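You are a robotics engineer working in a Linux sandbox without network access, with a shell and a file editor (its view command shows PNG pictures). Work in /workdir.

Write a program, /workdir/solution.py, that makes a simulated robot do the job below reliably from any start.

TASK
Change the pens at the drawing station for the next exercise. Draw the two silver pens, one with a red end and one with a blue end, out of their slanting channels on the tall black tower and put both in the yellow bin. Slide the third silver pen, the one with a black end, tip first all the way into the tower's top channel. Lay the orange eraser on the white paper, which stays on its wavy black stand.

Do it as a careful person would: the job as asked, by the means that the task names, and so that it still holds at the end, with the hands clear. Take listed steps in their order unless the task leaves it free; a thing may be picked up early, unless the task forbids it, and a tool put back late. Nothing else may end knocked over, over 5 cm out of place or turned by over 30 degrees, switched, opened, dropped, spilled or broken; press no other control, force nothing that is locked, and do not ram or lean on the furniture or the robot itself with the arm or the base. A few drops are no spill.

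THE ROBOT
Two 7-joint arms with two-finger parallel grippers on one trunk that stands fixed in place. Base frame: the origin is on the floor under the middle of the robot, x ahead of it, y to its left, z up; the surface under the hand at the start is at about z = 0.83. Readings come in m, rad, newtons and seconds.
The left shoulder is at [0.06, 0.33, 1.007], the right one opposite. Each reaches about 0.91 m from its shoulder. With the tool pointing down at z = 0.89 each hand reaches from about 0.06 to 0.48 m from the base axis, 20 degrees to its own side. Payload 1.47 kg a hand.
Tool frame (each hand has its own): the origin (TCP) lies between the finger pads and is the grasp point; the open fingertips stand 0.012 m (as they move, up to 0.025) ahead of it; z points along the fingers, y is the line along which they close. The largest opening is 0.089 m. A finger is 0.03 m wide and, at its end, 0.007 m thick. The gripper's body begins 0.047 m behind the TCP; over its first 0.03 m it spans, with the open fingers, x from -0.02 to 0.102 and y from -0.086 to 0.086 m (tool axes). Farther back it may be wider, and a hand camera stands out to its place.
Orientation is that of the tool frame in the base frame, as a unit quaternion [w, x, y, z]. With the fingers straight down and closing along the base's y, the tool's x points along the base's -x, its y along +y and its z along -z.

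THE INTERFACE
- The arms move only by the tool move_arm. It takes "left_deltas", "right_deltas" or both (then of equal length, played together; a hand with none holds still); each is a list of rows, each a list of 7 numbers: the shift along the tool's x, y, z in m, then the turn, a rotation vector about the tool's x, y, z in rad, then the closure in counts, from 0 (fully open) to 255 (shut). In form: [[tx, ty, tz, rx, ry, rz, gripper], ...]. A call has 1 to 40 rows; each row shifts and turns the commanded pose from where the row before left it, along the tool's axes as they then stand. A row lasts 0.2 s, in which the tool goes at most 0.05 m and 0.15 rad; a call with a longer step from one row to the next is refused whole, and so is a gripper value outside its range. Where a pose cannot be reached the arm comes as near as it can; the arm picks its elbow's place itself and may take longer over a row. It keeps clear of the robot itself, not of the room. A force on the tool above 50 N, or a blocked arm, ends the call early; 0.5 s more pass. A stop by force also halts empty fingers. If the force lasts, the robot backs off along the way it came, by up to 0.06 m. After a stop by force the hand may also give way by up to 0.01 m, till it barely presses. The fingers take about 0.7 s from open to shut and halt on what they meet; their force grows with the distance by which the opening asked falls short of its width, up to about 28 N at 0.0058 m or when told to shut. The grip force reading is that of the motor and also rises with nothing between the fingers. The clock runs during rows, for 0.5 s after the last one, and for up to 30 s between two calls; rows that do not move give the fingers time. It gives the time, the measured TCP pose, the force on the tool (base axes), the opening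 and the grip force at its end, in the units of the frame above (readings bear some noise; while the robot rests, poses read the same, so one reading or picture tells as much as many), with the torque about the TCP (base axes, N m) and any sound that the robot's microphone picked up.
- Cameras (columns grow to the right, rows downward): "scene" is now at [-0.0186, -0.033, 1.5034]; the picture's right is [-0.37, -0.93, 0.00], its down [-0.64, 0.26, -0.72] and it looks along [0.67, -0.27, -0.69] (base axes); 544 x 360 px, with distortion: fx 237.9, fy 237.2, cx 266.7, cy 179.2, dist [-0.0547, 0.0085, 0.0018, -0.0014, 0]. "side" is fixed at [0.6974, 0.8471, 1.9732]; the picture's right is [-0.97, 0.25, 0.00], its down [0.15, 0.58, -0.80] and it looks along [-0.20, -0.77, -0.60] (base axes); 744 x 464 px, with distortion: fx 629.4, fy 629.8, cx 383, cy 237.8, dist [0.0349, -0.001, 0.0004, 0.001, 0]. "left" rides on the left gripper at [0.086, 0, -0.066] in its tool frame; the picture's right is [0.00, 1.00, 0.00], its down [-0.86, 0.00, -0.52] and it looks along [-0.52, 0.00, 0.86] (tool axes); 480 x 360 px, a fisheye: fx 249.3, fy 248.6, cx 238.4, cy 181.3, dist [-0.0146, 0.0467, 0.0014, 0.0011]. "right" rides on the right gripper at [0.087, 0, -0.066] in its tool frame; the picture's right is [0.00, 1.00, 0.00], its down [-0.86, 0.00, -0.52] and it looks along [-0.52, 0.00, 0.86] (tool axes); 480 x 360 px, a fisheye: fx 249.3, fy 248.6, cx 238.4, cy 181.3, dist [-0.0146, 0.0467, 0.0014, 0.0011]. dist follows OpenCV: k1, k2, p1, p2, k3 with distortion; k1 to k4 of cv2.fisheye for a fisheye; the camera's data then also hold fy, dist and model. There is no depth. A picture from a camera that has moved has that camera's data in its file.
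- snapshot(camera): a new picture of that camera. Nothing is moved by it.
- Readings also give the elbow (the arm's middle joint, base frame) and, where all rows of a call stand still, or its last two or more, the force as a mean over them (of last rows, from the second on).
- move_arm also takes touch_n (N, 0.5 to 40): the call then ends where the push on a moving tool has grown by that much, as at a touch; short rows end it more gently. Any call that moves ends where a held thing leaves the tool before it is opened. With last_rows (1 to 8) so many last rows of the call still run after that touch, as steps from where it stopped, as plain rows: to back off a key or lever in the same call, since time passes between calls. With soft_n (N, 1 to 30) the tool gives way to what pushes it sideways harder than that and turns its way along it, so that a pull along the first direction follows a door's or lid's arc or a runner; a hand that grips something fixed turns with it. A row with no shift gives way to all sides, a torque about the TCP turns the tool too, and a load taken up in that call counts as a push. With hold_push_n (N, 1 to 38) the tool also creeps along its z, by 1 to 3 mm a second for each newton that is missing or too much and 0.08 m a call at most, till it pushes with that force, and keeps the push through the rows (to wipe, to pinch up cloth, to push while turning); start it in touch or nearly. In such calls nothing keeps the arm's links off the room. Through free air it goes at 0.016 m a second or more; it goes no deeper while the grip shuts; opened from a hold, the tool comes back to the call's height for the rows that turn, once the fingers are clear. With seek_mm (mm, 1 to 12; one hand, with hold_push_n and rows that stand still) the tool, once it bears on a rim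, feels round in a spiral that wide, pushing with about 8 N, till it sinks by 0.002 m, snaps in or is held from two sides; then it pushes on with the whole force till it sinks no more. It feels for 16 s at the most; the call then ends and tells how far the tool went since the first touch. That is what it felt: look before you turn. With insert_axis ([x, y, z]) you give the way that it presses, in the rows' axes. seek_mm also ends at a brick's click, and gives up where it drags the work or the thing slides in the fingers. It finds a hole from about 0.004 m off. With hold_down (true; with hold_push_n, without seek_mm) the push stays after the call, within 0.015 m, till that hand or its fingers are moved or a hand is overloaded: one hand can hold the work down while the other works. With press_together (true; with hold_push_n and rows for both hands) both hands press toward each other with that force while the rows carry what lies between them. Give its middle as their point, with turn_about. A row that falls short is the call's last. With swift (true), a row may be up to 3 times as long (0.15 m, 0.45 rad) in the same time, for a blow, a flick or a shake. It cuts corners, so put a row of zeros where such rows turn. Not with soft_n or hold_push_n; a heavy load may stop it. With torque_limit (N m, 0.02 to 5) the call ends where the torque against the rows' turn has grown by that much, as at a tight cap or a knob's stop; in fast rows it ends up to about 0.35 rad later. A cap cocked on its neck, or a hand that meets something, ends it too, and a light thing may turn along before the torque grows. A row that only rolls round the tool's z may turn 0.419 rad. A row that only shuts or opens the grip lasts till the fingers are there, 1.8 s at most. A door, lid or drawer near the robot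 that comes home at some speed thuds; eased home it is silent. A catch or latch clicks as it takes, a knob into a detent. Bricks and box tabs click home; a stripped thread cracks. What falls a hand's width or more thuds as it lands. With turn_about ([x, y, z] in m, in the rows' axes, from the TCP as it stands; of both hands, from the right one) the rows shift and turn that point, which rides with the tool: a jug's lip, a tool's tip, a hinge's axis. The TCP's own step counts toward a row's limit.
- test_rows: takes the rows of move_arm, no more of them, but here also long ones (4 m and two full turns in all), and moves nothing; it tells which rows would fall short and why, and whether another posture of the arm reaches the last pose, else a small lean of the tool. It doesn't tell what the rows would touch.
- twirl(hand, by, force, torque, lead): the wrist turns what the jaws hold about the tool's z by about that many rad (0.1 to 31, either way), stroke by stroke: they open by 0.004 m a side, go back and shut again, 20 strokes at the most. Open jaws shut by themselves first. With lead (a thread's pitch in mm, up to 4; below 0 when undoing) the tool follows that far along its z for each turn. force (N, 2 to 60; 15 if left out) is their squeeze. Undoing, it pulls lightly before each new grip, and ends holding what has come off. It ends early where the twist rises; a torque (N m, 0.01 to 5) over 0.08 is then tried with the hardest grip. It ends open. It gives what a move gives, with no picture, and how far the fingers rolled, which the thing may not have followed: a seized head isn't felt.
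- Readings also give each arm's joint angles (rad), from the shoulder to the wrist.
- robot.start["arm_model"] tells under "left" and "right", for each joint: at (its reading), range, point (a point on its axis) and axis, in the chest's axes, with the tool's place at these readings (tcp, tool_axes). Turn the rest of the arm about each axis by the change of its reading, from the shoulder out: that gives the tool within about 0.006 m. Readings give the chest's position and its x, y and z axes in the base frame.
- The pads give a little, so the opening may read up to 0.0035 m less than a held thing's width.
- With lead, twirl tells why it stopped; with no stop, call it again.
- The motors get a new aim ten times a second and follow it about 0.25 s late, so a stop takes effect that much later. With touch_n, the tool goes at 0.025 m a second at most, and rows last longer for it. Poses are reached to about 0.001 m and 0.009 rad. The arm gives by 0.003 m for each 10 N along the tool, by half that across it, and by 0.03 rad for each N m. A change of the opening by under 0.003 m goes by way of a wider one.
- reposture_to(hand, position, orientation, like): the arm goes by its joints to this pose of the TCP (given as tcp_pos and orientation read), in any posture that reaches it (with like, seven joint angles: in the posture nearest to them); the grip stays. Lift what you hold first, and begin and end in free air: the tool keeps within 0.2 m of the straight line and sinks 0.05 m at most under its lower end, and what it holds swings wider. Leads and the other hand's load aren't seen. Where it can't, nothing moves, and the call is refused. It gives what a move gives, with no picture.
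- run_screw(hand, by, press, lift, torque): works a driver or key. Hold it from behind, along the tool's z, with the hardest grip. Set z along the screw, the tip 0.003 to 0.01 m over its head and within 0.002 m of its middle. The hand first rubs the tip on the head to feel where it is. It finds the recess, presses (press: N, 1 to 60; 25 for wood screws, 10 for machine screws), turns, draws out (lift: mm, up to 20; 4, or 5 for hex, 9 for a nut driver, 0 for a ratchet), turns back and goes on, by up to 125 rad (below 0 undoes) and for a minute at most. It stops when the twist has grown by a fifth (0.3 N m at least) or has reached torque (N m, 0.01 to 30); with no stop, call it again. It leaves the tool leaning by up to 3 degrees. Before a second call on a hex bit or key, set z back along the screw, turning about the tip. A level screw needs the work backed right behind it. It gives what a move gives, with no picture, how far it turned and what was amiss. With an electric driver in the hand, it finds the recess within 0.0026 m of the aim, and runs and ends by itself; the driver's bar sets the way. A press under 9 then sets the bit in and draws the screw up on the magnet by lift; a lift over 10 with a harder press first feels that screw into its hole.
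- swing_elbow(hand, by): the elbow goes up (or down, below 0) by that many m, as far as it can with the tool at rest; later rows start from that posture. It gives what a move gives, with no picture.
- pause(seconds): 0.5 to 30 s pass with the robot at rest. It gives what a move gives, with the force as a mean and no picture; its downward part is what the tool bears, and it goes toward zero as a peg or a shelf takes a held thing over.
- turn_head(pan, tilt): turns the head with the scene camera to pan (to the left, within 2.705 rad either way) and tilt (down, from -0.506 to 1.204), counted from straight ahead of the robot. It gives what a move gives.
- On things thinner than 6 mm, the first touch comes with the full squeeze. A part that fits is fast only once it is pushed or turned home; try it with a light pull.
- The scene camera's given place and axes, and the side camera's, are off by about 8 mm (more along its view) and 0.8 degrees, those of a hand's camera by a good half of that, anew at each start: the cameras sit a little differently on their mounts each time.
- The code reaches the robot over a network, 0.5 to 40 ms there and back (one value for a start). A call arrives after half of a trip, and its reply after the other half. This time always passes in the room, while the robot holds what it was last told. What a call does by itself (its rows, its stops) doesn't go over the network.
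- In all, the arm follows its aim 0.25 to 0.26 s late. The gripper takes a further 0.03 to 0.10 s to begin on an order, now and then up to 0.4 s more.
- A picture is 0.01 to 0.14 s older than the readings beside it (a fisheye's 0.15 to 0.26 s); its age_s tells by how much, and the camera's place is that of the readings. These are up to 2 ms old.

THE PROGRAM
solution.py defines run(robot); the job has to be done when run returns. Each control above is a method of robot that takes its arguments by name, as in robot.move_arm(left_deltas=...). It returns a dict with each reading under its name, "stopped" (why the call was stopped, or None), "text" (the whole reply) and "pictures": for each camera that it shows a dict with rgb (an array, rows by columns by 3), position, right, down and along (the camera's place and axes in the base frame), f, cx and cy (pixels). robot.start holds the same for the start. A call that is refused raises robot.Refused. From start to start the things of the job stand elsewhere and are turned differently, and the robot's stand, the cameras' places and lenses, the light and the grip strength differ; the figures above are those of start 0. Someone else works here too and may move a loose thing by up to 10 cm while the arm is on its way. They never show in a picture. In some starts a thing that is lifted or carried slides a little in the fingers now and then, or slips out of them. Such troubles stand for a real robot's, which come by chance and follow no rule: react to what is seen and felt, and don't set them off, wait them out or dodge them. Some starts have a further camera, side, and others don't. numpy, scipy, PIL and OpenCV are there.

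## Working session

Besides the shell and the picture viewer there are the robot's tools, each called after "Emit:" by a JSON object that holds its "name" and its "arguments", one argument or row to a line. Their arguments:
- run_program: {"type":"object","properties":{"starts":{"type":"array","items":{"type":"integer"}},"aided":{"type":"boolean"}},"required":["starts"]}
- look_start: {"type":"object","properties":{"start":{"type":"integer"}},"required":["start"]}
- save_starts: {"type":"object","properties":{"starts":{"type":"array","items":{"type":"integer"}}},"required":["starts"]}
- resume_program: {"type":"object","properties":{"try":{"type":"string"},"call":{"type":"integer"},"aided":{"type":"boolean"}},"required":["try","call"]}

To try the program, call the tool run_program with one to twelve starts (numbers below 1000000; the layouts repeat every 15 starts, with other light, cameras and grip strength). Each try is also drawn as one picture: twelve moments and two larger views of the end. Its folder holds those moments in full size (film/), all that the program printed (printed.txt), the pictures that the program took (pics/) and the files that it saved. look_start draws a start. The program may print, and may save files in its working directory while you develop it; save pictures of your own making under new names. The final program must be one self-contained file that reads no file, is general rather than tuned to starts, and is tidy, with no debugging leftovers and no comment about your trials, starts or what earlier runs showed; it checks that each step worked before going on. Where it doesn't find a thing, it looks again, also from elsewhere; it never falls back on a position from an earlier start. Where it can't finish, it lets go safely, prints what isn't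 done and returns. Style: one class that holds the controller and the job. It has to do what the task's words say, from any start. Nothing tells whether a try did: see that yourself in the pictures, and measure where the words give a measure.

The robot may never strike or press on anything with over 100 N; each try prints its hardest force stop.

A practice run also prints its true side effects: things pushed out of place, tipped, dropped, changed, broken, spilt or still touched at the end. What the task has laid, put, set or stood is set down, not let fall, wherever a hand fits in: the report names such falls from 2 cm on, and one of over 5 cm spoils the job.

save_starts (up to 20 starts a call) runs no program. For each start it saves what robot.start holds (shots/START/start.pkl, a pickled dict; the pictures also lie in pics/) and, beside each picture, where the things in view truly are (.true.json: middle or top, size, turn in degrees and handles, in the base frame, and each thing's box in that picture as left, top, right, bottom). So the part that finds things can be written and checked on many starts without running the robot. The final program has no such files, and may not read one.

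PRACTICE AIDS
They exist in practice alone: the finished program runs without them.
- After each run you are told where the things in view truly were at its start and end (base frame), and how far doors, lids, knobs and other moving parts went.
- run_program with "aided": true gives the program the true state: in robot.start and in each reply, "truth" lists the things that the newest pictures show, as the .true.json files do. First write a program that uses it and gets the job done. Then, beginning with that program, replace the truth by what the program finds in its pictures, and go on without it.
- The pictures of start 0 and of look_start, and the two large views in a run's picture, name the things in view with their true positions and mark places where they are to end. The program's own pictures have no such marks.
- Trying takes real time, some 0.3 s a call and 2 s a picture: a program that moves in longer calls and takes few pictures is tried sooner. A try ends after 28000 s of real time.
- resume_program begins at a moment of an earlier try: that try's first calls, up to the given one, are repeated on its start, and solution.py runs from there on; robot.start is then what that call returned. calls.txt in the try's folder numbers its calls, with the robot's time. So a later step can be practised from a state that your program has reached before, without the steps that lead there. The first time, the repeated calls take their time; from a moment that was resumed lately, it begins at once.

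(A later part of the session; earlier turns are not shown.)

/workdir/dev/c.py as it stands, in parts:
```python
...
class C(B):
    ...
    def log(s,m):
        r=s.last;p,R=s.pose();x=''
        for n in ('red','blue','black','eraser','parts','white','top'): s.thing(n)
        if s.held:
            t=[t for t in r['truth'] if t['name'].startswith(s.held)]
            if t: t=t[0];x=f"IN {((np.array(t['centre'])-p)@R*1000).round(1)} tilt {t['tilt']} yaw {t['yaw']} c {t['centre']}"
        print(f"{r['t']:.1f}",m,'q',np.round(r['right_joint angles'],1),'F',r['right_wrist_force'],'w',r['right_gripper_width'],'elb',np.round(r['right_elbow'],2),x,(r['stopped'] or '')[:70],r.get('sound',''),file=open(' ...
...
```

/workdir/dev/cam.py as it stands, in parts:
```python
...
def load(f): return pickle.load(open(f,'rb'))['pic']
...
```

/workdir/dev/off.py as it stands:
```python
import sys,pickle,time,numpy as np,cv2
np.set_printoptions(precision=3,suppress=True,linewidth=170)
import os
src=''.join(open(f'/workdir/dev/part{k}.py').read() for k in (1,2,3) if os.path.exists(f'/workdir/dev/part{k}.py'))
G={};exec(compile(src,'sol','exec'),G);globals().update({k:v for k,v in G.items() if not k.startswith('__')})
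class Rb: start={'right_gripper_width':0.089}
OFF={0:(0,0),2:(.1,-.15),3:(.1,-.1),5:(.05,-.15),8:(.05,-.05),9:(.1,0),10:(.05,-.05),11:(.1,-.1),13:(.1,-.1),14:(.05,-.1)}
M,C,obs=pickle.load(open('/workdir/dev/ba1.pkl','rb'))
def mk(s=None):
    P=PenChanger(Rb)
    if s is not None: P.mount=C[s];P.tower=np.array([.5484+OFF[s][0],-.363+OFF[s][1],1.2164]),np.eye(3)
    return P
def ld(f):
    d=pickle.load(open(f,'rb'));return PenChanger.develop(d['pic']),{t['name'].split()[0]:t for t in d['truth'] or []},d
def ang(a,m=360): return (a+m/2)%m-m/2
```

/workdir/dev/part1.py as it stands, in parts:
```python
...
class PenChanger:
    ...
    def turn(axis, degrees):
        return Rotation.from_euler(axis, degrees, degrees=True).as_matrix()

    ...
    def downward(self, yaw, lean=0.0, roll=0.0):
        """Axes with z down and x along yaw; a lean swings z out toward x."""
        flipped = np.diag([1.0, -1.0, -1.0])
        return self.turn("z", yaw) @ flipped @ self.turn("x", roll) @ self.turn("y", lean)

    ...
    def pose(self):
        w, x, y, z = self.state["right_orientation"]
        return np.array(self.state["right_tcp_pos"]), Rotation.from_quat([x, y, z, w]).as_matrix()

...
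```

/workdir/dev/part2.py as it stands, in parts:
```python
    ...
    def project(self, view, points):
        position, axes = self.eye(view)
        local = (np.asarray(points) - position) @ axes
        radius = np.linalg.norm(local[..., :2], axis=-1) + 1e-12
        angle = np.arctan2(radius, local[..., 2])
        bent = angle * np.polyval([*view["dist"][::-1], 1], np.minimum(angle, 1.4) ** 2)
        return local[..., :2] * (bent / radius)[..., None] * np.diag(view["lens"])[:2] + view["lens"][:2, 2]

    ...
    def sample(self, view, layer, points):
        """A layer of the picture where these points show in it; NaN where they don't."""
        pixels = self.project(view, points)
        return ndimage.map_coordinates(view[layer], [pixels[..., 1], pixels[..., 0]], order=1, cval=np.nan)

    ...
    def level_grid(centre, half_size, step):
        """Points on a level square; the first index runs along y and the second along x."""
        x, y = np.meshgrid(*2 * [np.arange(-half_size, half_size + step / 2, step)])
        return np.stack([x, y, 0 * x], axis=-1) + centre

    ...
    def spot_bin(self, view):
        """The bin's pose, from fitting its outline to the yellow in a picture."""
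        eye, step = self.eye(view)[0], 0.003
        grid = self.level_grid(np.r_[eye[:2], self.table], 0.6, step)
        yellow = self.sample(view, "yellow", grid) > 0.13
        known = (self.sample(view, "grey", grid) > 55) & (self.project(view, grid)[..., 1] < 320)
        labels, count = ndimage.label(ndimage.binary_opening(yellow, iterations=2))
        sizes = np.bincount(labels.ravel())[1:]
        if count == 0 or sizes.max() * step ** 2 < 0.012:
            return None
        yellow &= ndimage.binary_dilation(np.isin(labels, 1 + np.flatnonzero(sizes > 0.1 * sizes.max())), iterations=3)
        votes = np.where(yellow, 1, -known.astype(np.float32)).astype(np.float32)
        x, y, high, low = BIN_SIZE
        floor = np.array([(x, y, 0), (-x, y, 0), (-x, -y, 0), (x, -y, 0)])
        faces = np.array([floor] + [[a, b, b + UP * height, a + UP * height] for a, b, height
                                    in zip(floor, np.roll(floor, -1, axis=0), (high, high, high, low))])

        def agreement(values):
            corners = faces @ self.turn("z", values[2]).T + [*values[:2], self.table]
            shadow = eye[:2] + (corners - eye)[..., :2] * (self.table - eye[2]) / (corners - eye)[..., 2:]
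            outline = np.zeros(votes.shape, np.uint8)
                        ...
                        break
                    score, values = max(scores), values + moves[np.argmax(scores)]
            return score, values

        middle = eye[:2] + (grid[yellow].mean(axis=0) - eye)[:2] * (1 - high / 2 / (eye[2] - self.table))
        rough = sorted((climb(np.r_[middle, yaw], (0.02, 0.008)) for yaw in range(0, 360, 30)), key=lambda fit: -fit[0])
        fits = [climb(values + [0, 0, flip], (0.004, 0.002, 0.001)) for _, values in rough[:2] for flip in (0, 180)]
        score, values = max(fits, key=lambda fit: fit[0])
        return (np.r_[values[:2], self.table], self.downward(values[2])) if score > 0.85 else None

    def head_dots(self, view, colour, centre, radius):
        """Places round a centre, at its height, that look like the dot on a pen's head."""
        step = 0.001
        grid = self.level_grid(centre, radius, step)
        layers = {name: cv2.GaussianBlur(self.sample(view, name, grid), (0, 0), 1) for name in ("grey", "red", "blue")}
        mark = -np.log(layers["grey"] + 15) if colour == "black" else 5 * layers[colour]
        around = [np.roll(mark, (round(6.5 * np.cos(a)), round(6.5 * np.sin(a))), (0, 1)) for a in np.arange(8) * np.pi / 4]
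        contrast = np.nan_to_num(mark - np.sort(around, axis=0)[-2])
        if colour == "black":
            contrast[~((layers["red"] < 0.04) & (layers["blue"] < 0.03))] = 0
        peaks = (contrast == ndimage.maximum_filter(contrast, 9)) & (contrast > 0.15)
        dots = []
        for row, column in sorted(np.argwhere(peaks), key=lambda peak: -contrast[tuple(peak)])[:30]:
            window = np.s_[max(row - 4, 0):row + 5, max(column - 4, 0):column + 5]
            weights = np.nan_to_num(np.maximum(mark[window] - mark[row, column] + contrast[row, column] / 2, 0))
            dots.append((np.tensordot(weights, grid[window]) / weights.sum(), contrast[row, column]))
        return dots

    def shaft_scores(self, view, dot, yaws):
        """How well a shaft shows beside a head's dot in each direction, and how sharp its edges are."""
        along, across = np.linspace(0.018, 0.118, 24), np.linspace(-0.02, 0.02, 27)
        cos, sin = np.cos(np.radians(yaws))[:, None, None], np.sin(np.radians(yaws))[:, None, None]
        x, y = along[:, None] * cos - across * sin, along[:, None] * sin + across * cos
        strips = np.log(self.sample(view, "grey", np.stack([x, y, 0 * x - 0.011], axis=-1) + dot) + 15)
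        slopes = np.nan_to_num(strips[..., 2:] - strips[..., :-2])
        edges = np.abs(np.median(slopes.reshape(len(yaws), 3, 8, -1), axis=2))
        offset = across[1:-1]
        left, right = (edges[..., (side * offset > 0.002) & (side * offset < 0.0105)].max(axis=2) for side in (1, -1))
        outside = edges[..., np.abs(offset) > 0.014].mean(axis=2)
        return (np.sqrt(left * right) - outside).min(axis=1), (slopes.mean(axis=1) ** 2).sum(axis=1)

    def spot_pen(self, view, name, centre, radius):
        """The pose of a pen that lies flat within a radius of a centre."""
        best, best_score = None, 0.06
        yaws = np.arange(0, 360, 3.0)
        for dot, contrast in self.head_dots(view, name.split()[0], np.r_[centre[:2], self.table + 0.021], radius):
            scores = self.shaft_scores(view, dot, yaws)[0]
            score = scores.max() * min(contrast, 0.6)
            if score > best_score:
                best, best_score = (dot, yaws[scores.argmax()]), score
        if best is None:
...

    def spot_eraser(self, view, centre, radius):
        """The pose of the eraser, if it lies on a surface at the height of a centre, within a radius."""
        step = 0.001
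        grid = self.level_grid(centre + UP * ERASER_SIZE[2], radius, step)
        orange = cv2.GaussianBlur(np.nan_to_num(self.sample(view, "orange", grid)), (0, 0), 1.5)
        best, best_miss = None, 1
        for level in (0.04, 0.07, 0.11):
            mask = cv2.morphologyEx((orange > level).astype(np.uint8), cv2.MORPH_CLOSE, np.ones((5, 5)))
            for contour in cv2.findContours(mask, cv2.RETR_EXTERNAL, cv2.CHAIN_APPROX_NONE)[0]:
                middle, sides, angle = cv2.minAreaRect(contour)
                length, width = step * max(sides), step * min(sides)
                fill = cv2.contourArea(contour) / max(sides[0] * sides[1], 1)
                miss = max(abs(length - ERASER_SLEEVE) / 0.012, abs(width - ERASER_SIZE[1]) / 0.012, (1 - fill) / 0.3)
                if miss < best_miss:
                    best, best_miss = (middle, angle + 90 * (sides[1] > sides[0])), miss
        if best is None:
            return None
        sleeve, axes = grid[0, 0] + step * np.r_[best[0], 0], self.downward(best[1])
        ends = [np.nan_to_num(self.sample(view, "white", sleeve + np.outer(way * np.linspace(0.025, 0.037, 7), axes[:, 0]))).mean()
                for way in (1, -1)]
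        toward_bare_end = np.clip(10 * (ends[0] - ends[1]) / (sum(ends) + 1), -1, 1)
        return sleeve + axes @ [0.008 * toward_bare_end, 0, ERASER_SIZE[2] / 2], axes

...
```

View /tmp/m.png

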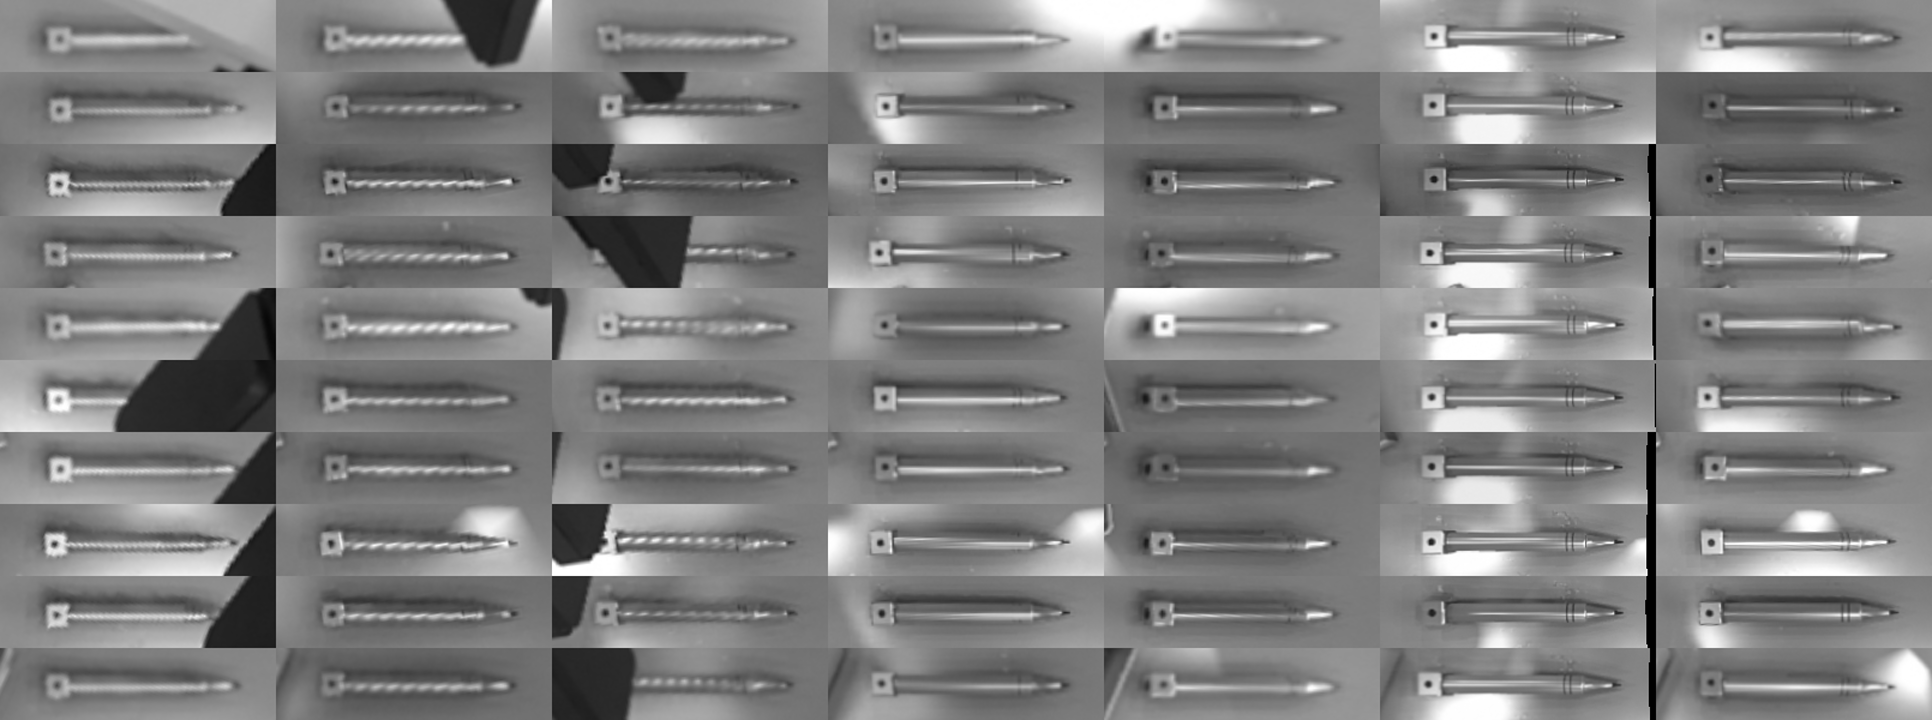

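```bash
cd /workdir/dev; cat > ot4.py <<'E'
from off import *
import glob
def feats(P,V,dot,yaws):
    along=np.r_[np.linspace(-0.05,-0.028,8),np.linspace(0.018,0.112,24),np.linspace(0.168,0.19,8)];across=np.linspace(-0.027,0.027,37)
    cos, sin = np.cos(np.radians(yaws))[:, None, None], np.sin(np.radians(yaws))[:, None, None]
    x, y = along[:, None] * cos - across * sin, along[:, None] * sin + across * cos
    S=np.log(P.sample(V,'grey',np.stack([x,y,0*x-0.008],-1)+dot)+15)
    prof=np.median(S.reshape(len(yaws),5,8,-1),axis=2)
    l=np.minimum.accumulate(prof[...,9:28],axis=2);r=np.minimum.accumulate(prof[...,27:8:-1],axis=2)[...,::-1]
    ridge=np.nan_to_num((prof[...,9:28]-np.maximum(l,r))[...,5:14].max(axis=2))
    g=np.abs(np.diff(prof[:,1:4],axis=2));out=np.nan_to_num(np.stack([g[...,:7].mean((1,2)),g[...,-7:].mean((1,2))],1),nan=0.1)
    ground=np.stack([prof[:,1:4,:5].mean((1,2)),prof[:,1:4,-5:].mean((1,2))],1)
    flank=np.nan_to_num(ground.max(1)-np.maximum(prof[:,1:4,9:17].min(2),prof[:,1:4,20:28].min(2)).mean(1))
    rid=ridge[:,1:4]
    return np.c_[rid.min(1),np.median(rid,axis=1),np.maximum(ridge[:,0],ridge[:,4]),out.min(1),out.max(1),flank,np.nan_to_num(ground.min(1))]
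F=[]
for s in OFF:
    P=mk(s)
    for v in['t0','p0','p1','v0','v1','k1','e0','b0']:
        V,T,_=ld(f'../runs/008_start{s}/{v}.pkl')
        if 'black' in T: tr=T['black']
        c=np.array(tr['centre'])+[0,-0.0725,0]
        yaws=np.arange(0,360,2.0)
        for dot,con in P.head_dots(V,'black',np.r_[V['position'][:2],0.851],0.35):
            f=feats(P,V,dot,yaws);k=(f[:,0]+f[:,1]-f[:,2]-5*f[:,3]).argmax()
            a=np.arange(8)*np.pi/4;ring=np.log(P.sample(V,'grey',dot+0.0065*np.c_[np.cos(a),np.sin(a),0*a])+15)
            true=np.linalg.norm((dot-c)[:2])<0.007 and abs(yaws[k]-90)<6
            near=np.linalg.norm((dot-c-[0,0.07,0])[:2])<0.1
            F.append((s,v,true,near,dot,yaws[k],np.r_[con,f[k],np.nanmedian(ring),np.nanstd(ring)],P.project(V,dot)))
pickle.dump(F,open('pf.pkl','wb'))
E
python3 ot4.py 2>/dev/null; cat > ot5.py <<'E'
from off import *
F=pickle.load(open('pf.pkl','rb'))
T=np.array([f[6] for f in F if f[2]]);print(len(T),'con rmin rmed rend outmin outmax flank ground ring ringstd')
print(np.percentile(T,[0,10,50,90,100],axis=0));print(np.percentile(T[:,8]-T[:,7],[0,10,50,90,100]))
def score(f): 
    return np.sqrt(min(f[0],0.6)*max(0,(f[1]+f[2])/2-f[3]))/(0.02+f[4]+0.5*f[5])*(f[8]>4.5)*(f[7]>4.3)*(f[6]>0.05)
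print(np.sort([score(f[6]) for f in F if f[2]]).round(1))
for f in sorted([f for f in F if not f[2]],key=lambda f:-score(f[6]))[:22]: print(f[0],f[1],f[3],f[4][:2].round(2),f[5],f[6].round(2),f[7].round(),round(score(f[6]),1))
E
python3 ot5.py
```

```text
72 con rmin rmed rend outmin outmax flank ground ring ringstd
[[0.249 0.    0.265 0.    0.005 0.008 0.    0.    4.7   0.003]
 [0.438 0.259 0.368 0.    0.007 0.012 0.192 4.721 4.895 0.018]
 [0.709 0.405 0.49  0.003 0.012 0.02  0.259 4.931 5.145 0.037]
 [0.932 0.58  0.613 0.015 0.016 0.032 0.509 5.103 5.446 0.061]
 [1.177 0.676 0.737 0.066 0.019 0.1   0.711 5.347 5.595 0.388]]
[-0.164  0.01   0.258  0.432  5.09 ]
[ 0.   0.   7.4  7.7  7.8  8.8  9.3  9.4  9.5  9.7  9.8  9.9 10.1 10.2 10.2 10.2 10.3 10.3 10.5 10.5 10.8 10.9 10.9 11.1 11.1 11.1 11.2 11.2 11.4 11.4 11.5 11.5 11.5
 11.6 11.6 11.7 11.7 11.7 11.9 12.1 12.1 12.2 12.3 12.4 12.4 12.6 12.6 12.7 12.7 12.7 12.8 12.9 12.9 13.  13.1 13.4 13.5 13.5 13.6 13.7 14.  14.1 14.1 14.4 14.4 14.4
 14.8 14.9 15.3 15.3 16.  16.4]
11 v1 False [ 0.38 -0.69] 188.0 [0.61 0.41 0.45 0.01 0.   0.01 0.29 4.92 4.61 0.26] [376. 154.] 18.4
5 k1 True [ 0.41 -0.32] 94.0 [0.57 0.43 0.49 0.   0.01 0.01 0.42 5.07 5.33 0.26] [242. 188.] 15.0
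11 v0 False [ 0.24 -0.51] 178.0 [0.38 0.35 0.36 0.03 0.   0.   0.31 5.06 4.98 0.15] [414. 220.] 13.9
2 k1 True [ 0.45 -0.19] 270.0 [0.49 0.41 0.42 0.   0.01 0.01 0.37 5.09 5.04 0.12] [242.  42.] 13.8
9 b0 True [ 0.45 -0.2 ] 90.0 [1.   0.28 0.57 0.   0.01 0.01 0.16 5.   4.98 0.06] [236. 189.] 13.8
5 b0 True [ 0.41 -0.36] 94.0 [0.9  0.51 0.7  0.02 0.01 0.03 0.14 5.01 4.72 0.14] [ 75. 138.] 13.5
11 p1 True [ 0.45 -0.27] 86.0 [0.69 0.28 0.39 0.02 0.01 0.01 0.39 5.06 5.28 0.2 ] [336. 232.] 13.4
5 k1 True [ 0.4  -0.19] 272.0 [0.5  0.36 0.57 0.   0.01 0.01 0.41 5.05 4.92 0.15] [233.  33.] 13.2
5 k1 True [ 0.39 -0.32] 90.0 [0.4  0.3  0.55 0.   0.01 0.01 0.24 5.06 4.94 0.22] [229. 189.] 12.6
11 p1 True [ 0.46 -0.27] 90.0 [0.77 0.28 0.38 0.02 0.   0.02 0.32 5.06 5.37 0.25] [337. 226.] 12.4
14 k1 True [ 0.41 -0.27] 92.0 [0.58 0.36 0.38 0.   0.01 0.02 0.27 5.   5.28 0.18] [243. 188.] 12.3
10 k1 True [ 0.4  -0.09] 272.0 [0.47 0.39 0.45 0.   0.01 0.02 0.45 4.87 4.94 0.11] [238.  31.] 12.2
9 v1 False [ 0.39 -0.65] 186.0 [0.4  0.31 0.35 0.   0.01 0.01 0.26 4.84 4.52 0.18] [358. 153.] 12.1
11 k1 True [ 0.44 -0.27] 88.0 [0.42 0.43 0.44 0.   0.01 0.01 0.25 5.08 5.1  0.19] [235. 185.] 12.1
9 v1 True [ 0.45 -0.2 ] 92.0 [0.67 0.36 0.43 0.   0.01 0.02 0.18 4.83 4.59 0.16] [ 95. 117.] 11.8
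0 e0 True [ 0.36 -0.17] 92.0 [0.51 0.41 0.42 0.   0.01 0.02 0.45 5.   5.31 0.23] [374.  95.] 11.8
0 k1 True [ 0.36 -0.17] 92.0 [0.54 0.39 0.4  0.03 0.01 0.02 0.38 5.06 5.41 0.23] [242. 186.] 11.6
11 v1 False [ 0.37 -0.69] 184.0 [0.23 0.49 0.51 0.02 0.   0.01 0.37 5.07 4.64 0.07] [378. 161.] 11.5
3 k1 True [ 0.45 -0.13] 270.0 [0.58 0.45 0.46 0.01 0.02 0.02 0.45 4.81 4.88 0.11] [248.  31.] 11.5
11 k1 True [ 0.45 -0.14] 270.0 [0.59 0.43 0.44 0.   0.02 0.02 0.36 5.09 5.05 0.12] [242.  30.] 11.5
9 k1 True [ 0.45 -0.03] 270.0 [0.49 0.4  0.48 0.01 0.01 0.01 0.4  5.   4.98 0.12] [238.  38.] 11.4
14 e0 True [ 0.4  -0.14] 272.0 [0.34 0.61 0.71 0.01 0.01 0.02 0.27 4.84 5.4  0.1 ] [147. 147.] 11.4
```

```bash
cd /workdir/dev; python3 - <<'E'
s=open('part2.py').read()
a=s.index('    def head_dots');b=s.index('    def spot_eraser')
new='''    def head_dots(self, view, colour, centre, radius):
        """(place, contrast) of what looks like the dot on a pen's head, round a centre and at its height."""
        grid = self.level_grid(centre, radius, 0.001)
        grey, red, blue = (cv2.GaussianBlur(self.sample(view, layer, grid), (0, 0), 1)
                           for layer in ("grey", "red", "blue"))
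        mark = {"black": -np.log(grey + 15), "red": 5 * np.maximum(red, 0), "blue": 6 * np.maximum(blue, 0)}[colour]
        ring = [np.roll(mark, (round(6.5 * np.cos(angle)), round(6.5 * np.sin(angle))), (0, 1))
                for angle in np.arange(8) * np.pi / 4]
        contrast = np.nan_to_num(mark - np.mean(ring, axis=0) - 3 * np.std(ring, axis=0))
        if colour == "black":
            contrast[(red > 0.04) | (blue > 0.035) | (np.mean(ring, axis=0) > -np.log(85))] = 0
        peaks = np.argwhere((contrast == ndimage.maximum_filter(contrast, 9)) & (contrast > 0.1))
        dots = []
        for row, column in sorted(peaks, key=lambda peak: -contrast[tuple(peak)])[:20]:
            window = np.s_[max(row - 4, 0):row + 5, max(column - 4, 0):column + 5]
            weights = np.nan_to_num(np.maximum(mark[window] - mark[row, column] + contrast[row, column] / 2, 0))
            dots.append((np.tensordot(weights, grid[window]) / weights.sum(), contrast[row, column]))
        return dots

    def shaft_scores(self, view, dot, yaws):
        """For each direction from a head's dot: (how well a shaft shows there, how sharp its edges are).

        A shaft is a bright ridge between dark flanks on plain ground, and it stops at the pen's ends.
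        """
        along = np.r_[np.linspace(-0.05, -0.028, 8), np.linspace(0.018, 0.112, 24), np.linspace(0.168, 0.19, 8)]
        x, y = np.meshgrid(along, np.linspace(-0.027, 0.027, 37), indexing="ij")
        strip = np.stack([x, y, np.full_like(x, -0.008)], axis=-1)
        grey = self.sample(view, "grey", np.array([dot + strip @ self.turn("z", yaw).T for yaw in yaws]))
        profiles = np.median(np.log(grey + 15).reshape(len(yaws), 5, 8, -1), axis=2)
        middle = profiles[..., 9:28]
        flanks = np.maximum(np.minimum.accumulate(middle, axis=2),
                            np.minimum.accumulate(middle[..., ::-1], axis=2)[..., ::-1])
        ridges = np.nan_to_num((middle - flanks)[..., 5:14].max(axis=2))
        ridge = (ridges[:, 1:4].min(axis=1) + np.median(ridges[:, 1:4], axis=1)) / 2 - ridges[:, ::4].max(axis=1)
        slopes = np.nan_to_num(np.diff(profiles[:, 1:4], axis=2), nan=0.1)
        sides = np.abs([slopes[..., :7], slopes[..., -7:]]).mean(axis=(2, 3))
        clutter = 0.02 + sides.min(axis=0) + 0.3 * sides.max(axis=0)
        return np.sqrt(np.maximum(ridge, 0)) / clutter, (slopes[..., 9:27].mean(axis=1) ** 2).sum(axis=1)

    def spot_pen(self, view, name, centre, radius):
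        """The pose of a pen that lies flat with its head within a radius of a centre."""
        best, best_score = None, 4.5
        yaws = np.arange(0, 360, 2.5)
        for dot, contrast in self.head_dots(view, name.split()[0], np.r_[centre[:2], self.table + 0.021], radius):
            scores = self.shaft_scores(view, dot, yaws)[0] * np.sqrt(min(contrast, 0.7))
            if scores.max() > best_score:
                best, best_score = (dot, yaws[scores.argmax()]), scores.max()
        if best is None:
            return None
        dot, yaws = best[0], best[1] + np.arange(-5, 5.1, 0.25)
        axes = self.downward(yaws[self.shaft_scores(view, dot, yaws)[1].argmax()])
        return dot + axes @ [(PEN_LENGTH - PEN_HEAD) / 2, 0, 0.012], axes

'''
s=s[:a]+new+s[b:]
s=s.replace('yellow = self.sample(view, "yellow", grid) > 0.13','yellow = ndimage.binary_fill_holes(self.sample(view, "yellow", grid) > 0.088)')
open('part2.py','w').write(s)
E
python3 ot1.py | sed 's/\. / /g; s/\.\]/]/g; s/\[ */[/g; s/  */ /g' | sed -n '1,10p;31,40p'
```

```text
0 t0 [2 2] -0 | p0 [2 2] -0 | p1 [0 -1] 0 | v0 [2 2] -1 | v1 [0 2] -0 | b0 [1 0] -0 0.82
2 t0 [3 -1] -0 | p0 [-2 3] -2 | p1 [-2 2] -1 | v0 [-1 1] -1 | v1 [-4 2] -1 | b0 [-5 0] -1 0.84
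3 t0 [19 -9] -6 | p0 [15 -12] -3 | p1 [12 -8] 6 | v0 [26 -17] 3 | v1 [0 0] 0 | b0 [-3 -2] 0 0.78
5 t0 [0 -2] 0 | p0 [1 -2] -0 | p1 [1 -2] 2 | v0 [2 -4] 2 | v1 [-1 -4] 2 | b0 [-1 -1] 0 0.72
8 t0 [0 -1] -1 | p0 [-1 -2] 1 | p1 [3 1] -0 | v0 [1 2] -0 | v1 [1 -1] -0 | b0 [0 0] 0 0.49
9 t0 [3 -1] 1 | p0 [1 -1] 0 | p1 [0 -2] -0 | v0 [-1 -1] -1 | v1 [-1 -1] -1 | b0 [-2 2] -1 0.55
10 t0 [4 -3] -1 | p0 [-1 -5] -1 | p1 [-3 -1] 1 | v0 [-3 -2] -1 | v1 [-2 1] 0 | b0 [-1 -2] 1 0.59
11 t0 [1 -5] -0 | p0 [1 -6] -0 | p1 [-45 21] 92 | v0 [0 -5] -179 | v1 [-1 20] 179 | b0 [-1 -1] -0 0.82
13 t0 [3 -5] -2 | p0 [1 -3] -2 | p1 [-4 -2] -2 | v0 [1 -3] -2 | v1 [-9 -5] -0 | b0 [-3 -1] 0 0.82
14 t0 [-1 -1] -0 | p0 [-6 -7] -1 | p1 [-16 -30] -2 | v0 [-3 -2] -1 | v1 [0 0] -0 | b0 [-1 -3] -0 0.92
0 t0 [2 0] -0 | p0 [2 0] 0 | p1 [2 1] -0 | v0 [1 0] 0 | v1 [4 -1] -2 | k1 [0 2] -0 | e0 [0 2] 0 0.64
2 t0 [-1 2] 0 | p0 [-2 3] -0 | p1 [-2 4] -0 | v0 [-2 3] -1 | v1 [-1 0] 0 | k1 [-3 1] -1 | e0 [0 3] -1 0.73
3 t0 [1 0] -0 | p0 [0 1] -0 | p1 [-1 9] 180 | v0 [0 1] 0 | v1 [0 -1] 0 | k1 [0 2] -1 | e0 [0 2] 0 0.91
5 t0 [1 -2] -0 | p0 [2 -2] -0 | p1 [-2 7] 177 | v0 [-1 -2] 1 | v1 [2 -3] -1 | k1 [1 -1] -0 | e0 [1 -2] -0 0.98
8 t0 [0 -1] 1 | p0 [0 0] 1 | p1 [2 0] -1 | v0 [2 0] -1 | v1 [1 -2] -0 | k1 [0 2] -0 | e0 [1 1] 0 0.88
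9 t0 [-71 -501] -98 | p0 [1 -1] 0 | p1 [1 0] 0 | v0 [0 -1] 0 | v1 [1 -3] 0 | k1 [1 0] -0 | e0 [0 0] -0 0.88
10 t0 [-1 1] 0 | p0 [-1 1] -0 | p1 [-1 1] -0 | v0 [-1 1] -0 | v1 [0 -2] -0 | k1 [-2 0] -0 | e0 [-1 -1] -0 0.62
11 t0 [2 -3] -0 | p0 [1 -2] 0 | p1 [-3 12] -2 | v0 [1 -2] -0 | v1 [2 -3] -0 | k1 [1 0] -0 | e0 [1 -2] -0 0.79
13 t0 [0 -1] 0 | p0 [0 -1] 0 | p1 [1 0] -1 | v0 [-1 -1] 0 | v1 [1 -3] -0 | k1 [-1 1] 0 | e0 [-1 -1] 0 0.79
14 t0 [-1 -1] 0 | p0 [0 -1] -0 | p1 [-2 5] 179 | v0 [1 -2] -2 | v1 [1 -2] -0 | k1 [0 -2] -1 | e0 [0 -2] 0 0.43
```

```bash
cd /workdir/dev; cat > ot2.py <<'E'
from off import *
ims=[]
for s,v in[(3,'t0'),(3,'v0'),(13,'v1'),(11,'v1'),(14,'p0')]:
    V,T,d=ld(f'../runs/008_start{s}/{v}.pkl');rgb=d['pic']['rgb']
    y=cv2.applyColorMap(np.clip(V['yellow']/0.2*255,0,255).astype(np.uint8),cv2.COLORMAP_JET)
    m=np.dstack([(V['yellow']>t)*255 for t in(0.06,0.088,0.12)]).astype(np.uint8)
    ims.append(np.vstack([rgb[...,::-1],y,m]))
cv2.imwrite('/tmp/m.png',cv2.resize(np.hstack(ims),None,fx=0.7,fy=0.7))
E
python3 ot2.py
```

```text
(no output)
```

View /tmp/m.png

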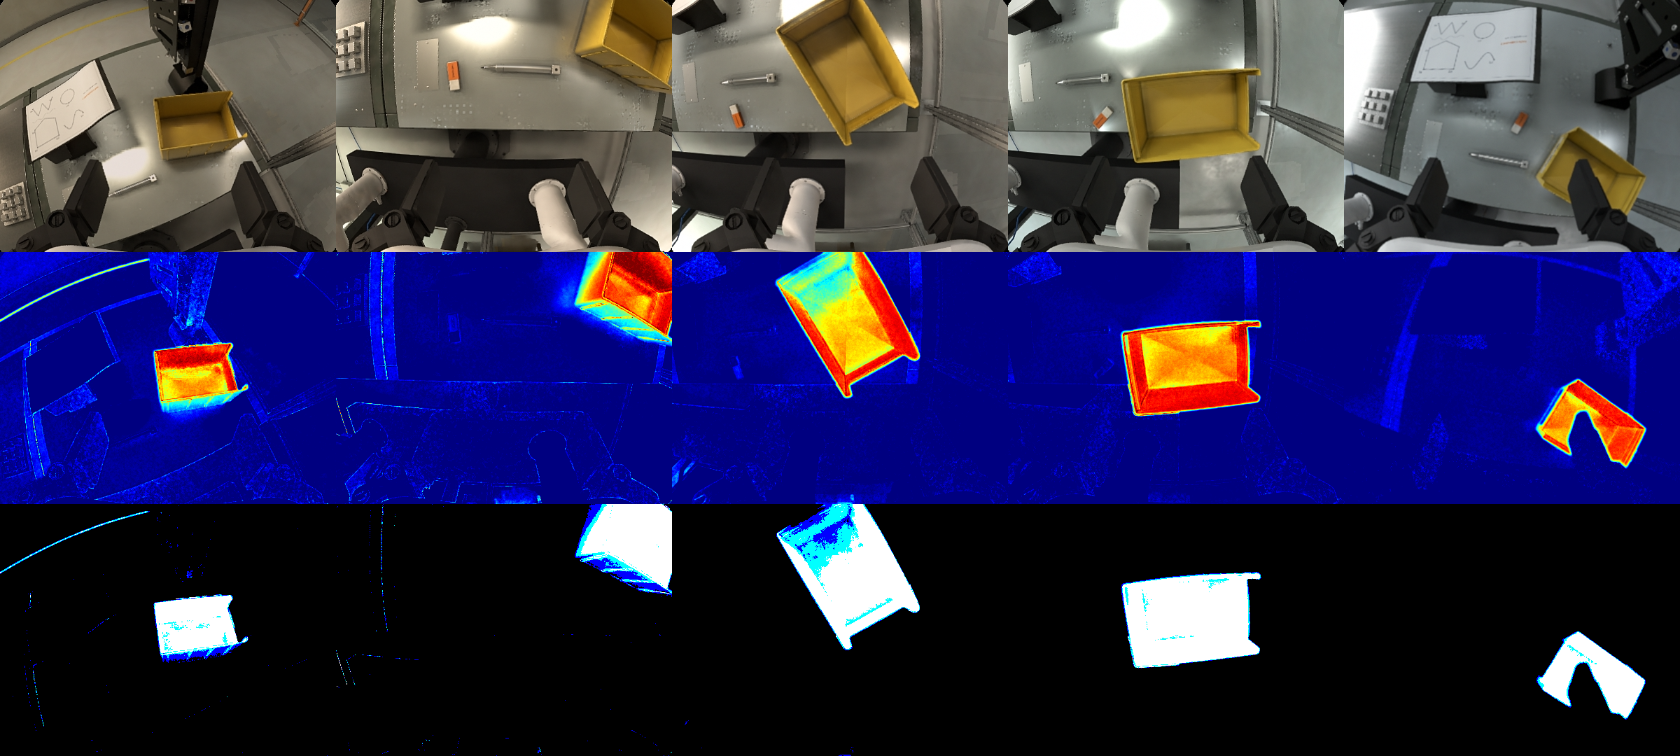

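```bash
cd /workdir/dev; python3 - <<'E'
s=open('part2.py').read()
a=s.index('        yellow = ndimage.binary_fill_holes');b=s.index('        x, y, high, low = BIN_SIZE')
new='''        tint = self.sample(view, "yellow", grid)
        labels, count = ndimage.label(ndimage.binary_opening(tint > 0.09, iterations=2))
        sizes = np.bincount(labels.ravel())[1:]
        if count == 0 or sizes.max() * step ** 2 < 0.012:
            return None
        patches = np.isin(labels, 1 + np.flatnonzero(sizes > 0.1 * sizes.max()))
        yellow = ndimage.binary_fill_holes((tint > 0.09) & ndimage.binary_dilation(patches, iterations=3))
        maybe_hidden = (self.sample(view, "grey", grid) < 55) | (self.project(view, grid)[..., 1] > 320)
        against = np.nan_to_num(np.clip((0.07 - tint) / 0.03, 0, 1)) * np.where(maybe_hidden, 0.2, 1)
        votes = np.where(yellow, 1, -against).astype(np.float32)
'''
s=s[:a]+new+s[b:]
s=s.replace('if score > 0.85 else None','if score > 0.75 else None')
open('part2.py','w').write(s)
E
python3 ot1.py | sed 's/\. / /g; s/\.\]/]/g; s/\[ */[/g; s/  */ /g' | sed -n '1,10p'
cat > ot6.py <<'E'
from off import *
def inhand(P,V,pose):
    position,axes=pose
    def S(layer,pts): return P.sample(V,layer,position+pts@axes.T)
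    x=np.arange(0.045,0.112,0.0002);y=np.arange(-0.012,0.01201,0.0002)
    X,Y=np.meshgrid(x,y,indexing='ij');G=np.log(S('grey',np.stack([X,Y,0*X+0.009],-1))+15)
    line=np.minimum(np.roll(G,9,0),np.roll(G,-9,0))-G
    both=np.nan_to_num(np.minimum(np.roll(line,13,0),np.roll(line,-13,0)))
    sc=both[:,40:81].mean(1);k=sc.argmax()
    prof=np.nan_to_num((line[k-13-3:k-13+4].max(0)+line[k+13-3:k+13+4].max(0))/2);h=np.median(prof[40:81])
    on=np.flatnonzero(prof>0.4*h)
    x2=np.arange(-0.065,-0.01,0.0004);X,Y=np.meshgrid(x2,np.arange(-0.01,0.0101,0.0004),indexing='ij')
    G=cv2.GaussianBlur(np.log(S('grey',np.stack([X,Y,0*X+0.007],-1))+15),(0,0),2)
    ring=[np.roll(G,(round(15*np.cos(a)),round(15*np.sin(a))),(0,1)) for a in np.arange(8)*np.pi/4]
    c=np.nan_to_num(np.mean(ring,0)-G-np.std(ring,0))[15:-15,20:31];i,j=np.unravel_index(c.argmax(),c.shape)
    return x[k],sc[k],len(on)*0.0002,y[on].mean() if len(on) else 0,x2[i+15],c.max(),j
for r,s in[('005_start0',0),('006_start9',9),('006_start5',5),('006_start2',2)]:
    for v in['blue2','blue4','k4','k5','k7']:
        V,T,d=ld(f'../runs/{r}/{v}.pkl');P=mk(s);P.state=d['read'];p,R=P.pose();t=T.get(v[:-1].replace('k','black'))
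        print(r,v,d['read']['right_gripper_width'],np.array(inhand(P,V,(p,R)))*[1e3,1,1e3,1e3,1e3,1,1],t and((np.array(t['centre'])-p)@R*1e3).round(1),t and t['tilt'])
E
python3 ot6.py 2>/dev/null
```

```text
0 t0 [-3 1] 179 | p0 None | p1 [39 -44] -93 | v0 [2 2] -1 | v1 [0 2] -0 | b0 [0 0] -0 0.51
2 t0 [2 1] -1 | p0 [-2 3] -1 | p1 [-2 2] -1 | v0 [-1 2] -1 | v1 [-4 2] -1 | b0 [-5 0] -0 0.74
3 t0 [5 0] -2 | p0 [0 -4] -1 | p1 [0 -1] 0 | v0 [13 -6] 2 | v1 [0 0] 0 | b0 [-3 -2] 0 0.93
5 t0 [1 -3] -1 | p0 [1 -3] 0 | p1 [1 -2] -178 | v0 [2 -4] -178 | v1 [0 -3] 1 | b0 [-2 -1] -0 0.48
8 t0 [2 -1] -1 | p0 [0 -1] 1 | p1 [5 0] -1 | v0 [-1 1] 0 | v1 [0 -1] -1 | b0 [0 0] -0 0.62
9 t0 [2 -2] 0 | p0 [1 -2] -0 | p1 [0 -2] -0 | v0 [1 -2] -1 | v1 [-1 -1] -1 | b0 [-2 3] -1 0.57
10 t0 [2 -2] -1 | p0 [-2 -1] -0 | p1 [-3 0] 0 | v0 [-3 -2] -1 | v1 [-2 2] 1 | b0 [-1 -2] 1 0.5
11 t0 [1 -6] -1 | p0 [2 -5] 0 | p1 [3 -33] -0 | v0 [0 -4] -179 | v1 [-1 21] 179 | b0 [-1 -1] -0 0.48
13 t0 [1 -3] -0 | p0 [2 -1] -2 | p1 [-2 -2] -1 | v0 [1 -2] -2 | v1 [-5 -3] -0 | b0 [-3 -1] 0 0.61
14 t0 [-1 -2] -0 | p0 [-4 -4] -0 | p1 [-5 -6] -1 | v0 [-2 -3] -1 | v1 [-1 -1] -1 | b0 [-1 -3] 0 0.52
005_start0 blue2 0.0154 [ 75.8     0.578  14.     -0.7   -42.2     0.417   2.   ] [39.2  0.2 12.2] 74
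005_start0 blue4 0.0154 [ 76.      0.552  15.     -1.    -41.4     0.188   4.   ] [39.3  0.  12.2] 90
005_start0 k4 0.0159 [ 75.4     0.401  13.8     0.4   -33.8     0.689   6.   ] [37.1  0.  18.1] 89
005_start0 k5 0.0 [ 45.      0.      0.      0.    -27.8     0.155   1.   ] [107.   57.8 330.4] 89
005_start0 k7 0.0 [ 45.      0.      0.      0.    -22.2     0.141   3.   ] [  70.9 -382.5  -33.3] 89
006_start9 blue2 0.0199 [ 96.8     0.481  10.     -1.028 -23.      0.854   0.   ] [59.4 -0.8 13.4] 73
006_start9 blue4 0.0199 [ 97.6     0.004   0.      0.    -17.4     0.602   4.   ] [62. -0. 18.] 84
006_start9 k4 0.0157 [ 75.4     0.548  13.6     0.7   -37.8     0.809   8.   ] [36.4 -0.2 16.9] 88
006_start9 k5 0.0157 [ 75.      0.532  14.     -0.3   -39.8     0.73    8.   ] [37.3  0.3 18.4] 69
006_start9 k7 0.0157 [ 74.2     0.555  14.     -0.5   -39.4     0.714   7.   ] [36.8 -0.5 16.5] 69
006_start5 blue2 0.0 [ 45.      0.      0.      0.    -31.4     0.185   1.   ] [111.5  -1.5  12.3] 74
006_start5 blue4 0.0 [ 45.      0.      0.      0.    -59.      0.125  10.   ] [ 219.1 -104.5  -48.4] 74
006_start5 k4 0.0162 [ 74.      0.624  13.8     0.4   -36.6     0.833   6.   ] [37.7 -0.  18.6] 89
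006_start5 k5 0.0 [ 45.      0.      0.      0.    -33.4     0.125   0.   ] [ 154.5 -297.4  205.6] 89
006_start5 k7 0.0 [ 45.      0.      0.      0.    -31.8     0.163   3.   ] [  61.2 -386.1 -161.2] 89
006_start2 blue2 0.0 [ 45.      0.      0.      0.    -28.6     0.234   3.   ] [170.7 110.5  -4.4] 74
006_start2 blue4 0.0 [ 45.      0.      0.      0.    -27.4     0.091   8.   ] [217.6  25.   27.7] 74
006_start2 k4 0.0 [ 99.6     0.144  14.4     4.9   -25.      0.233   1.   ] [  79.  -141.4  157.5] 89
006_start2 k5 0.0 [ 45.      0.      0.      0.    -24.6     0.241   2.   ] [  34.  -155.2  235. ] 89
006_start2 k7 0.0 [ 45.      0.      0.      0.    -24.6     0.268   1.   ] [  33.2 -166.1  230. ] 89
```

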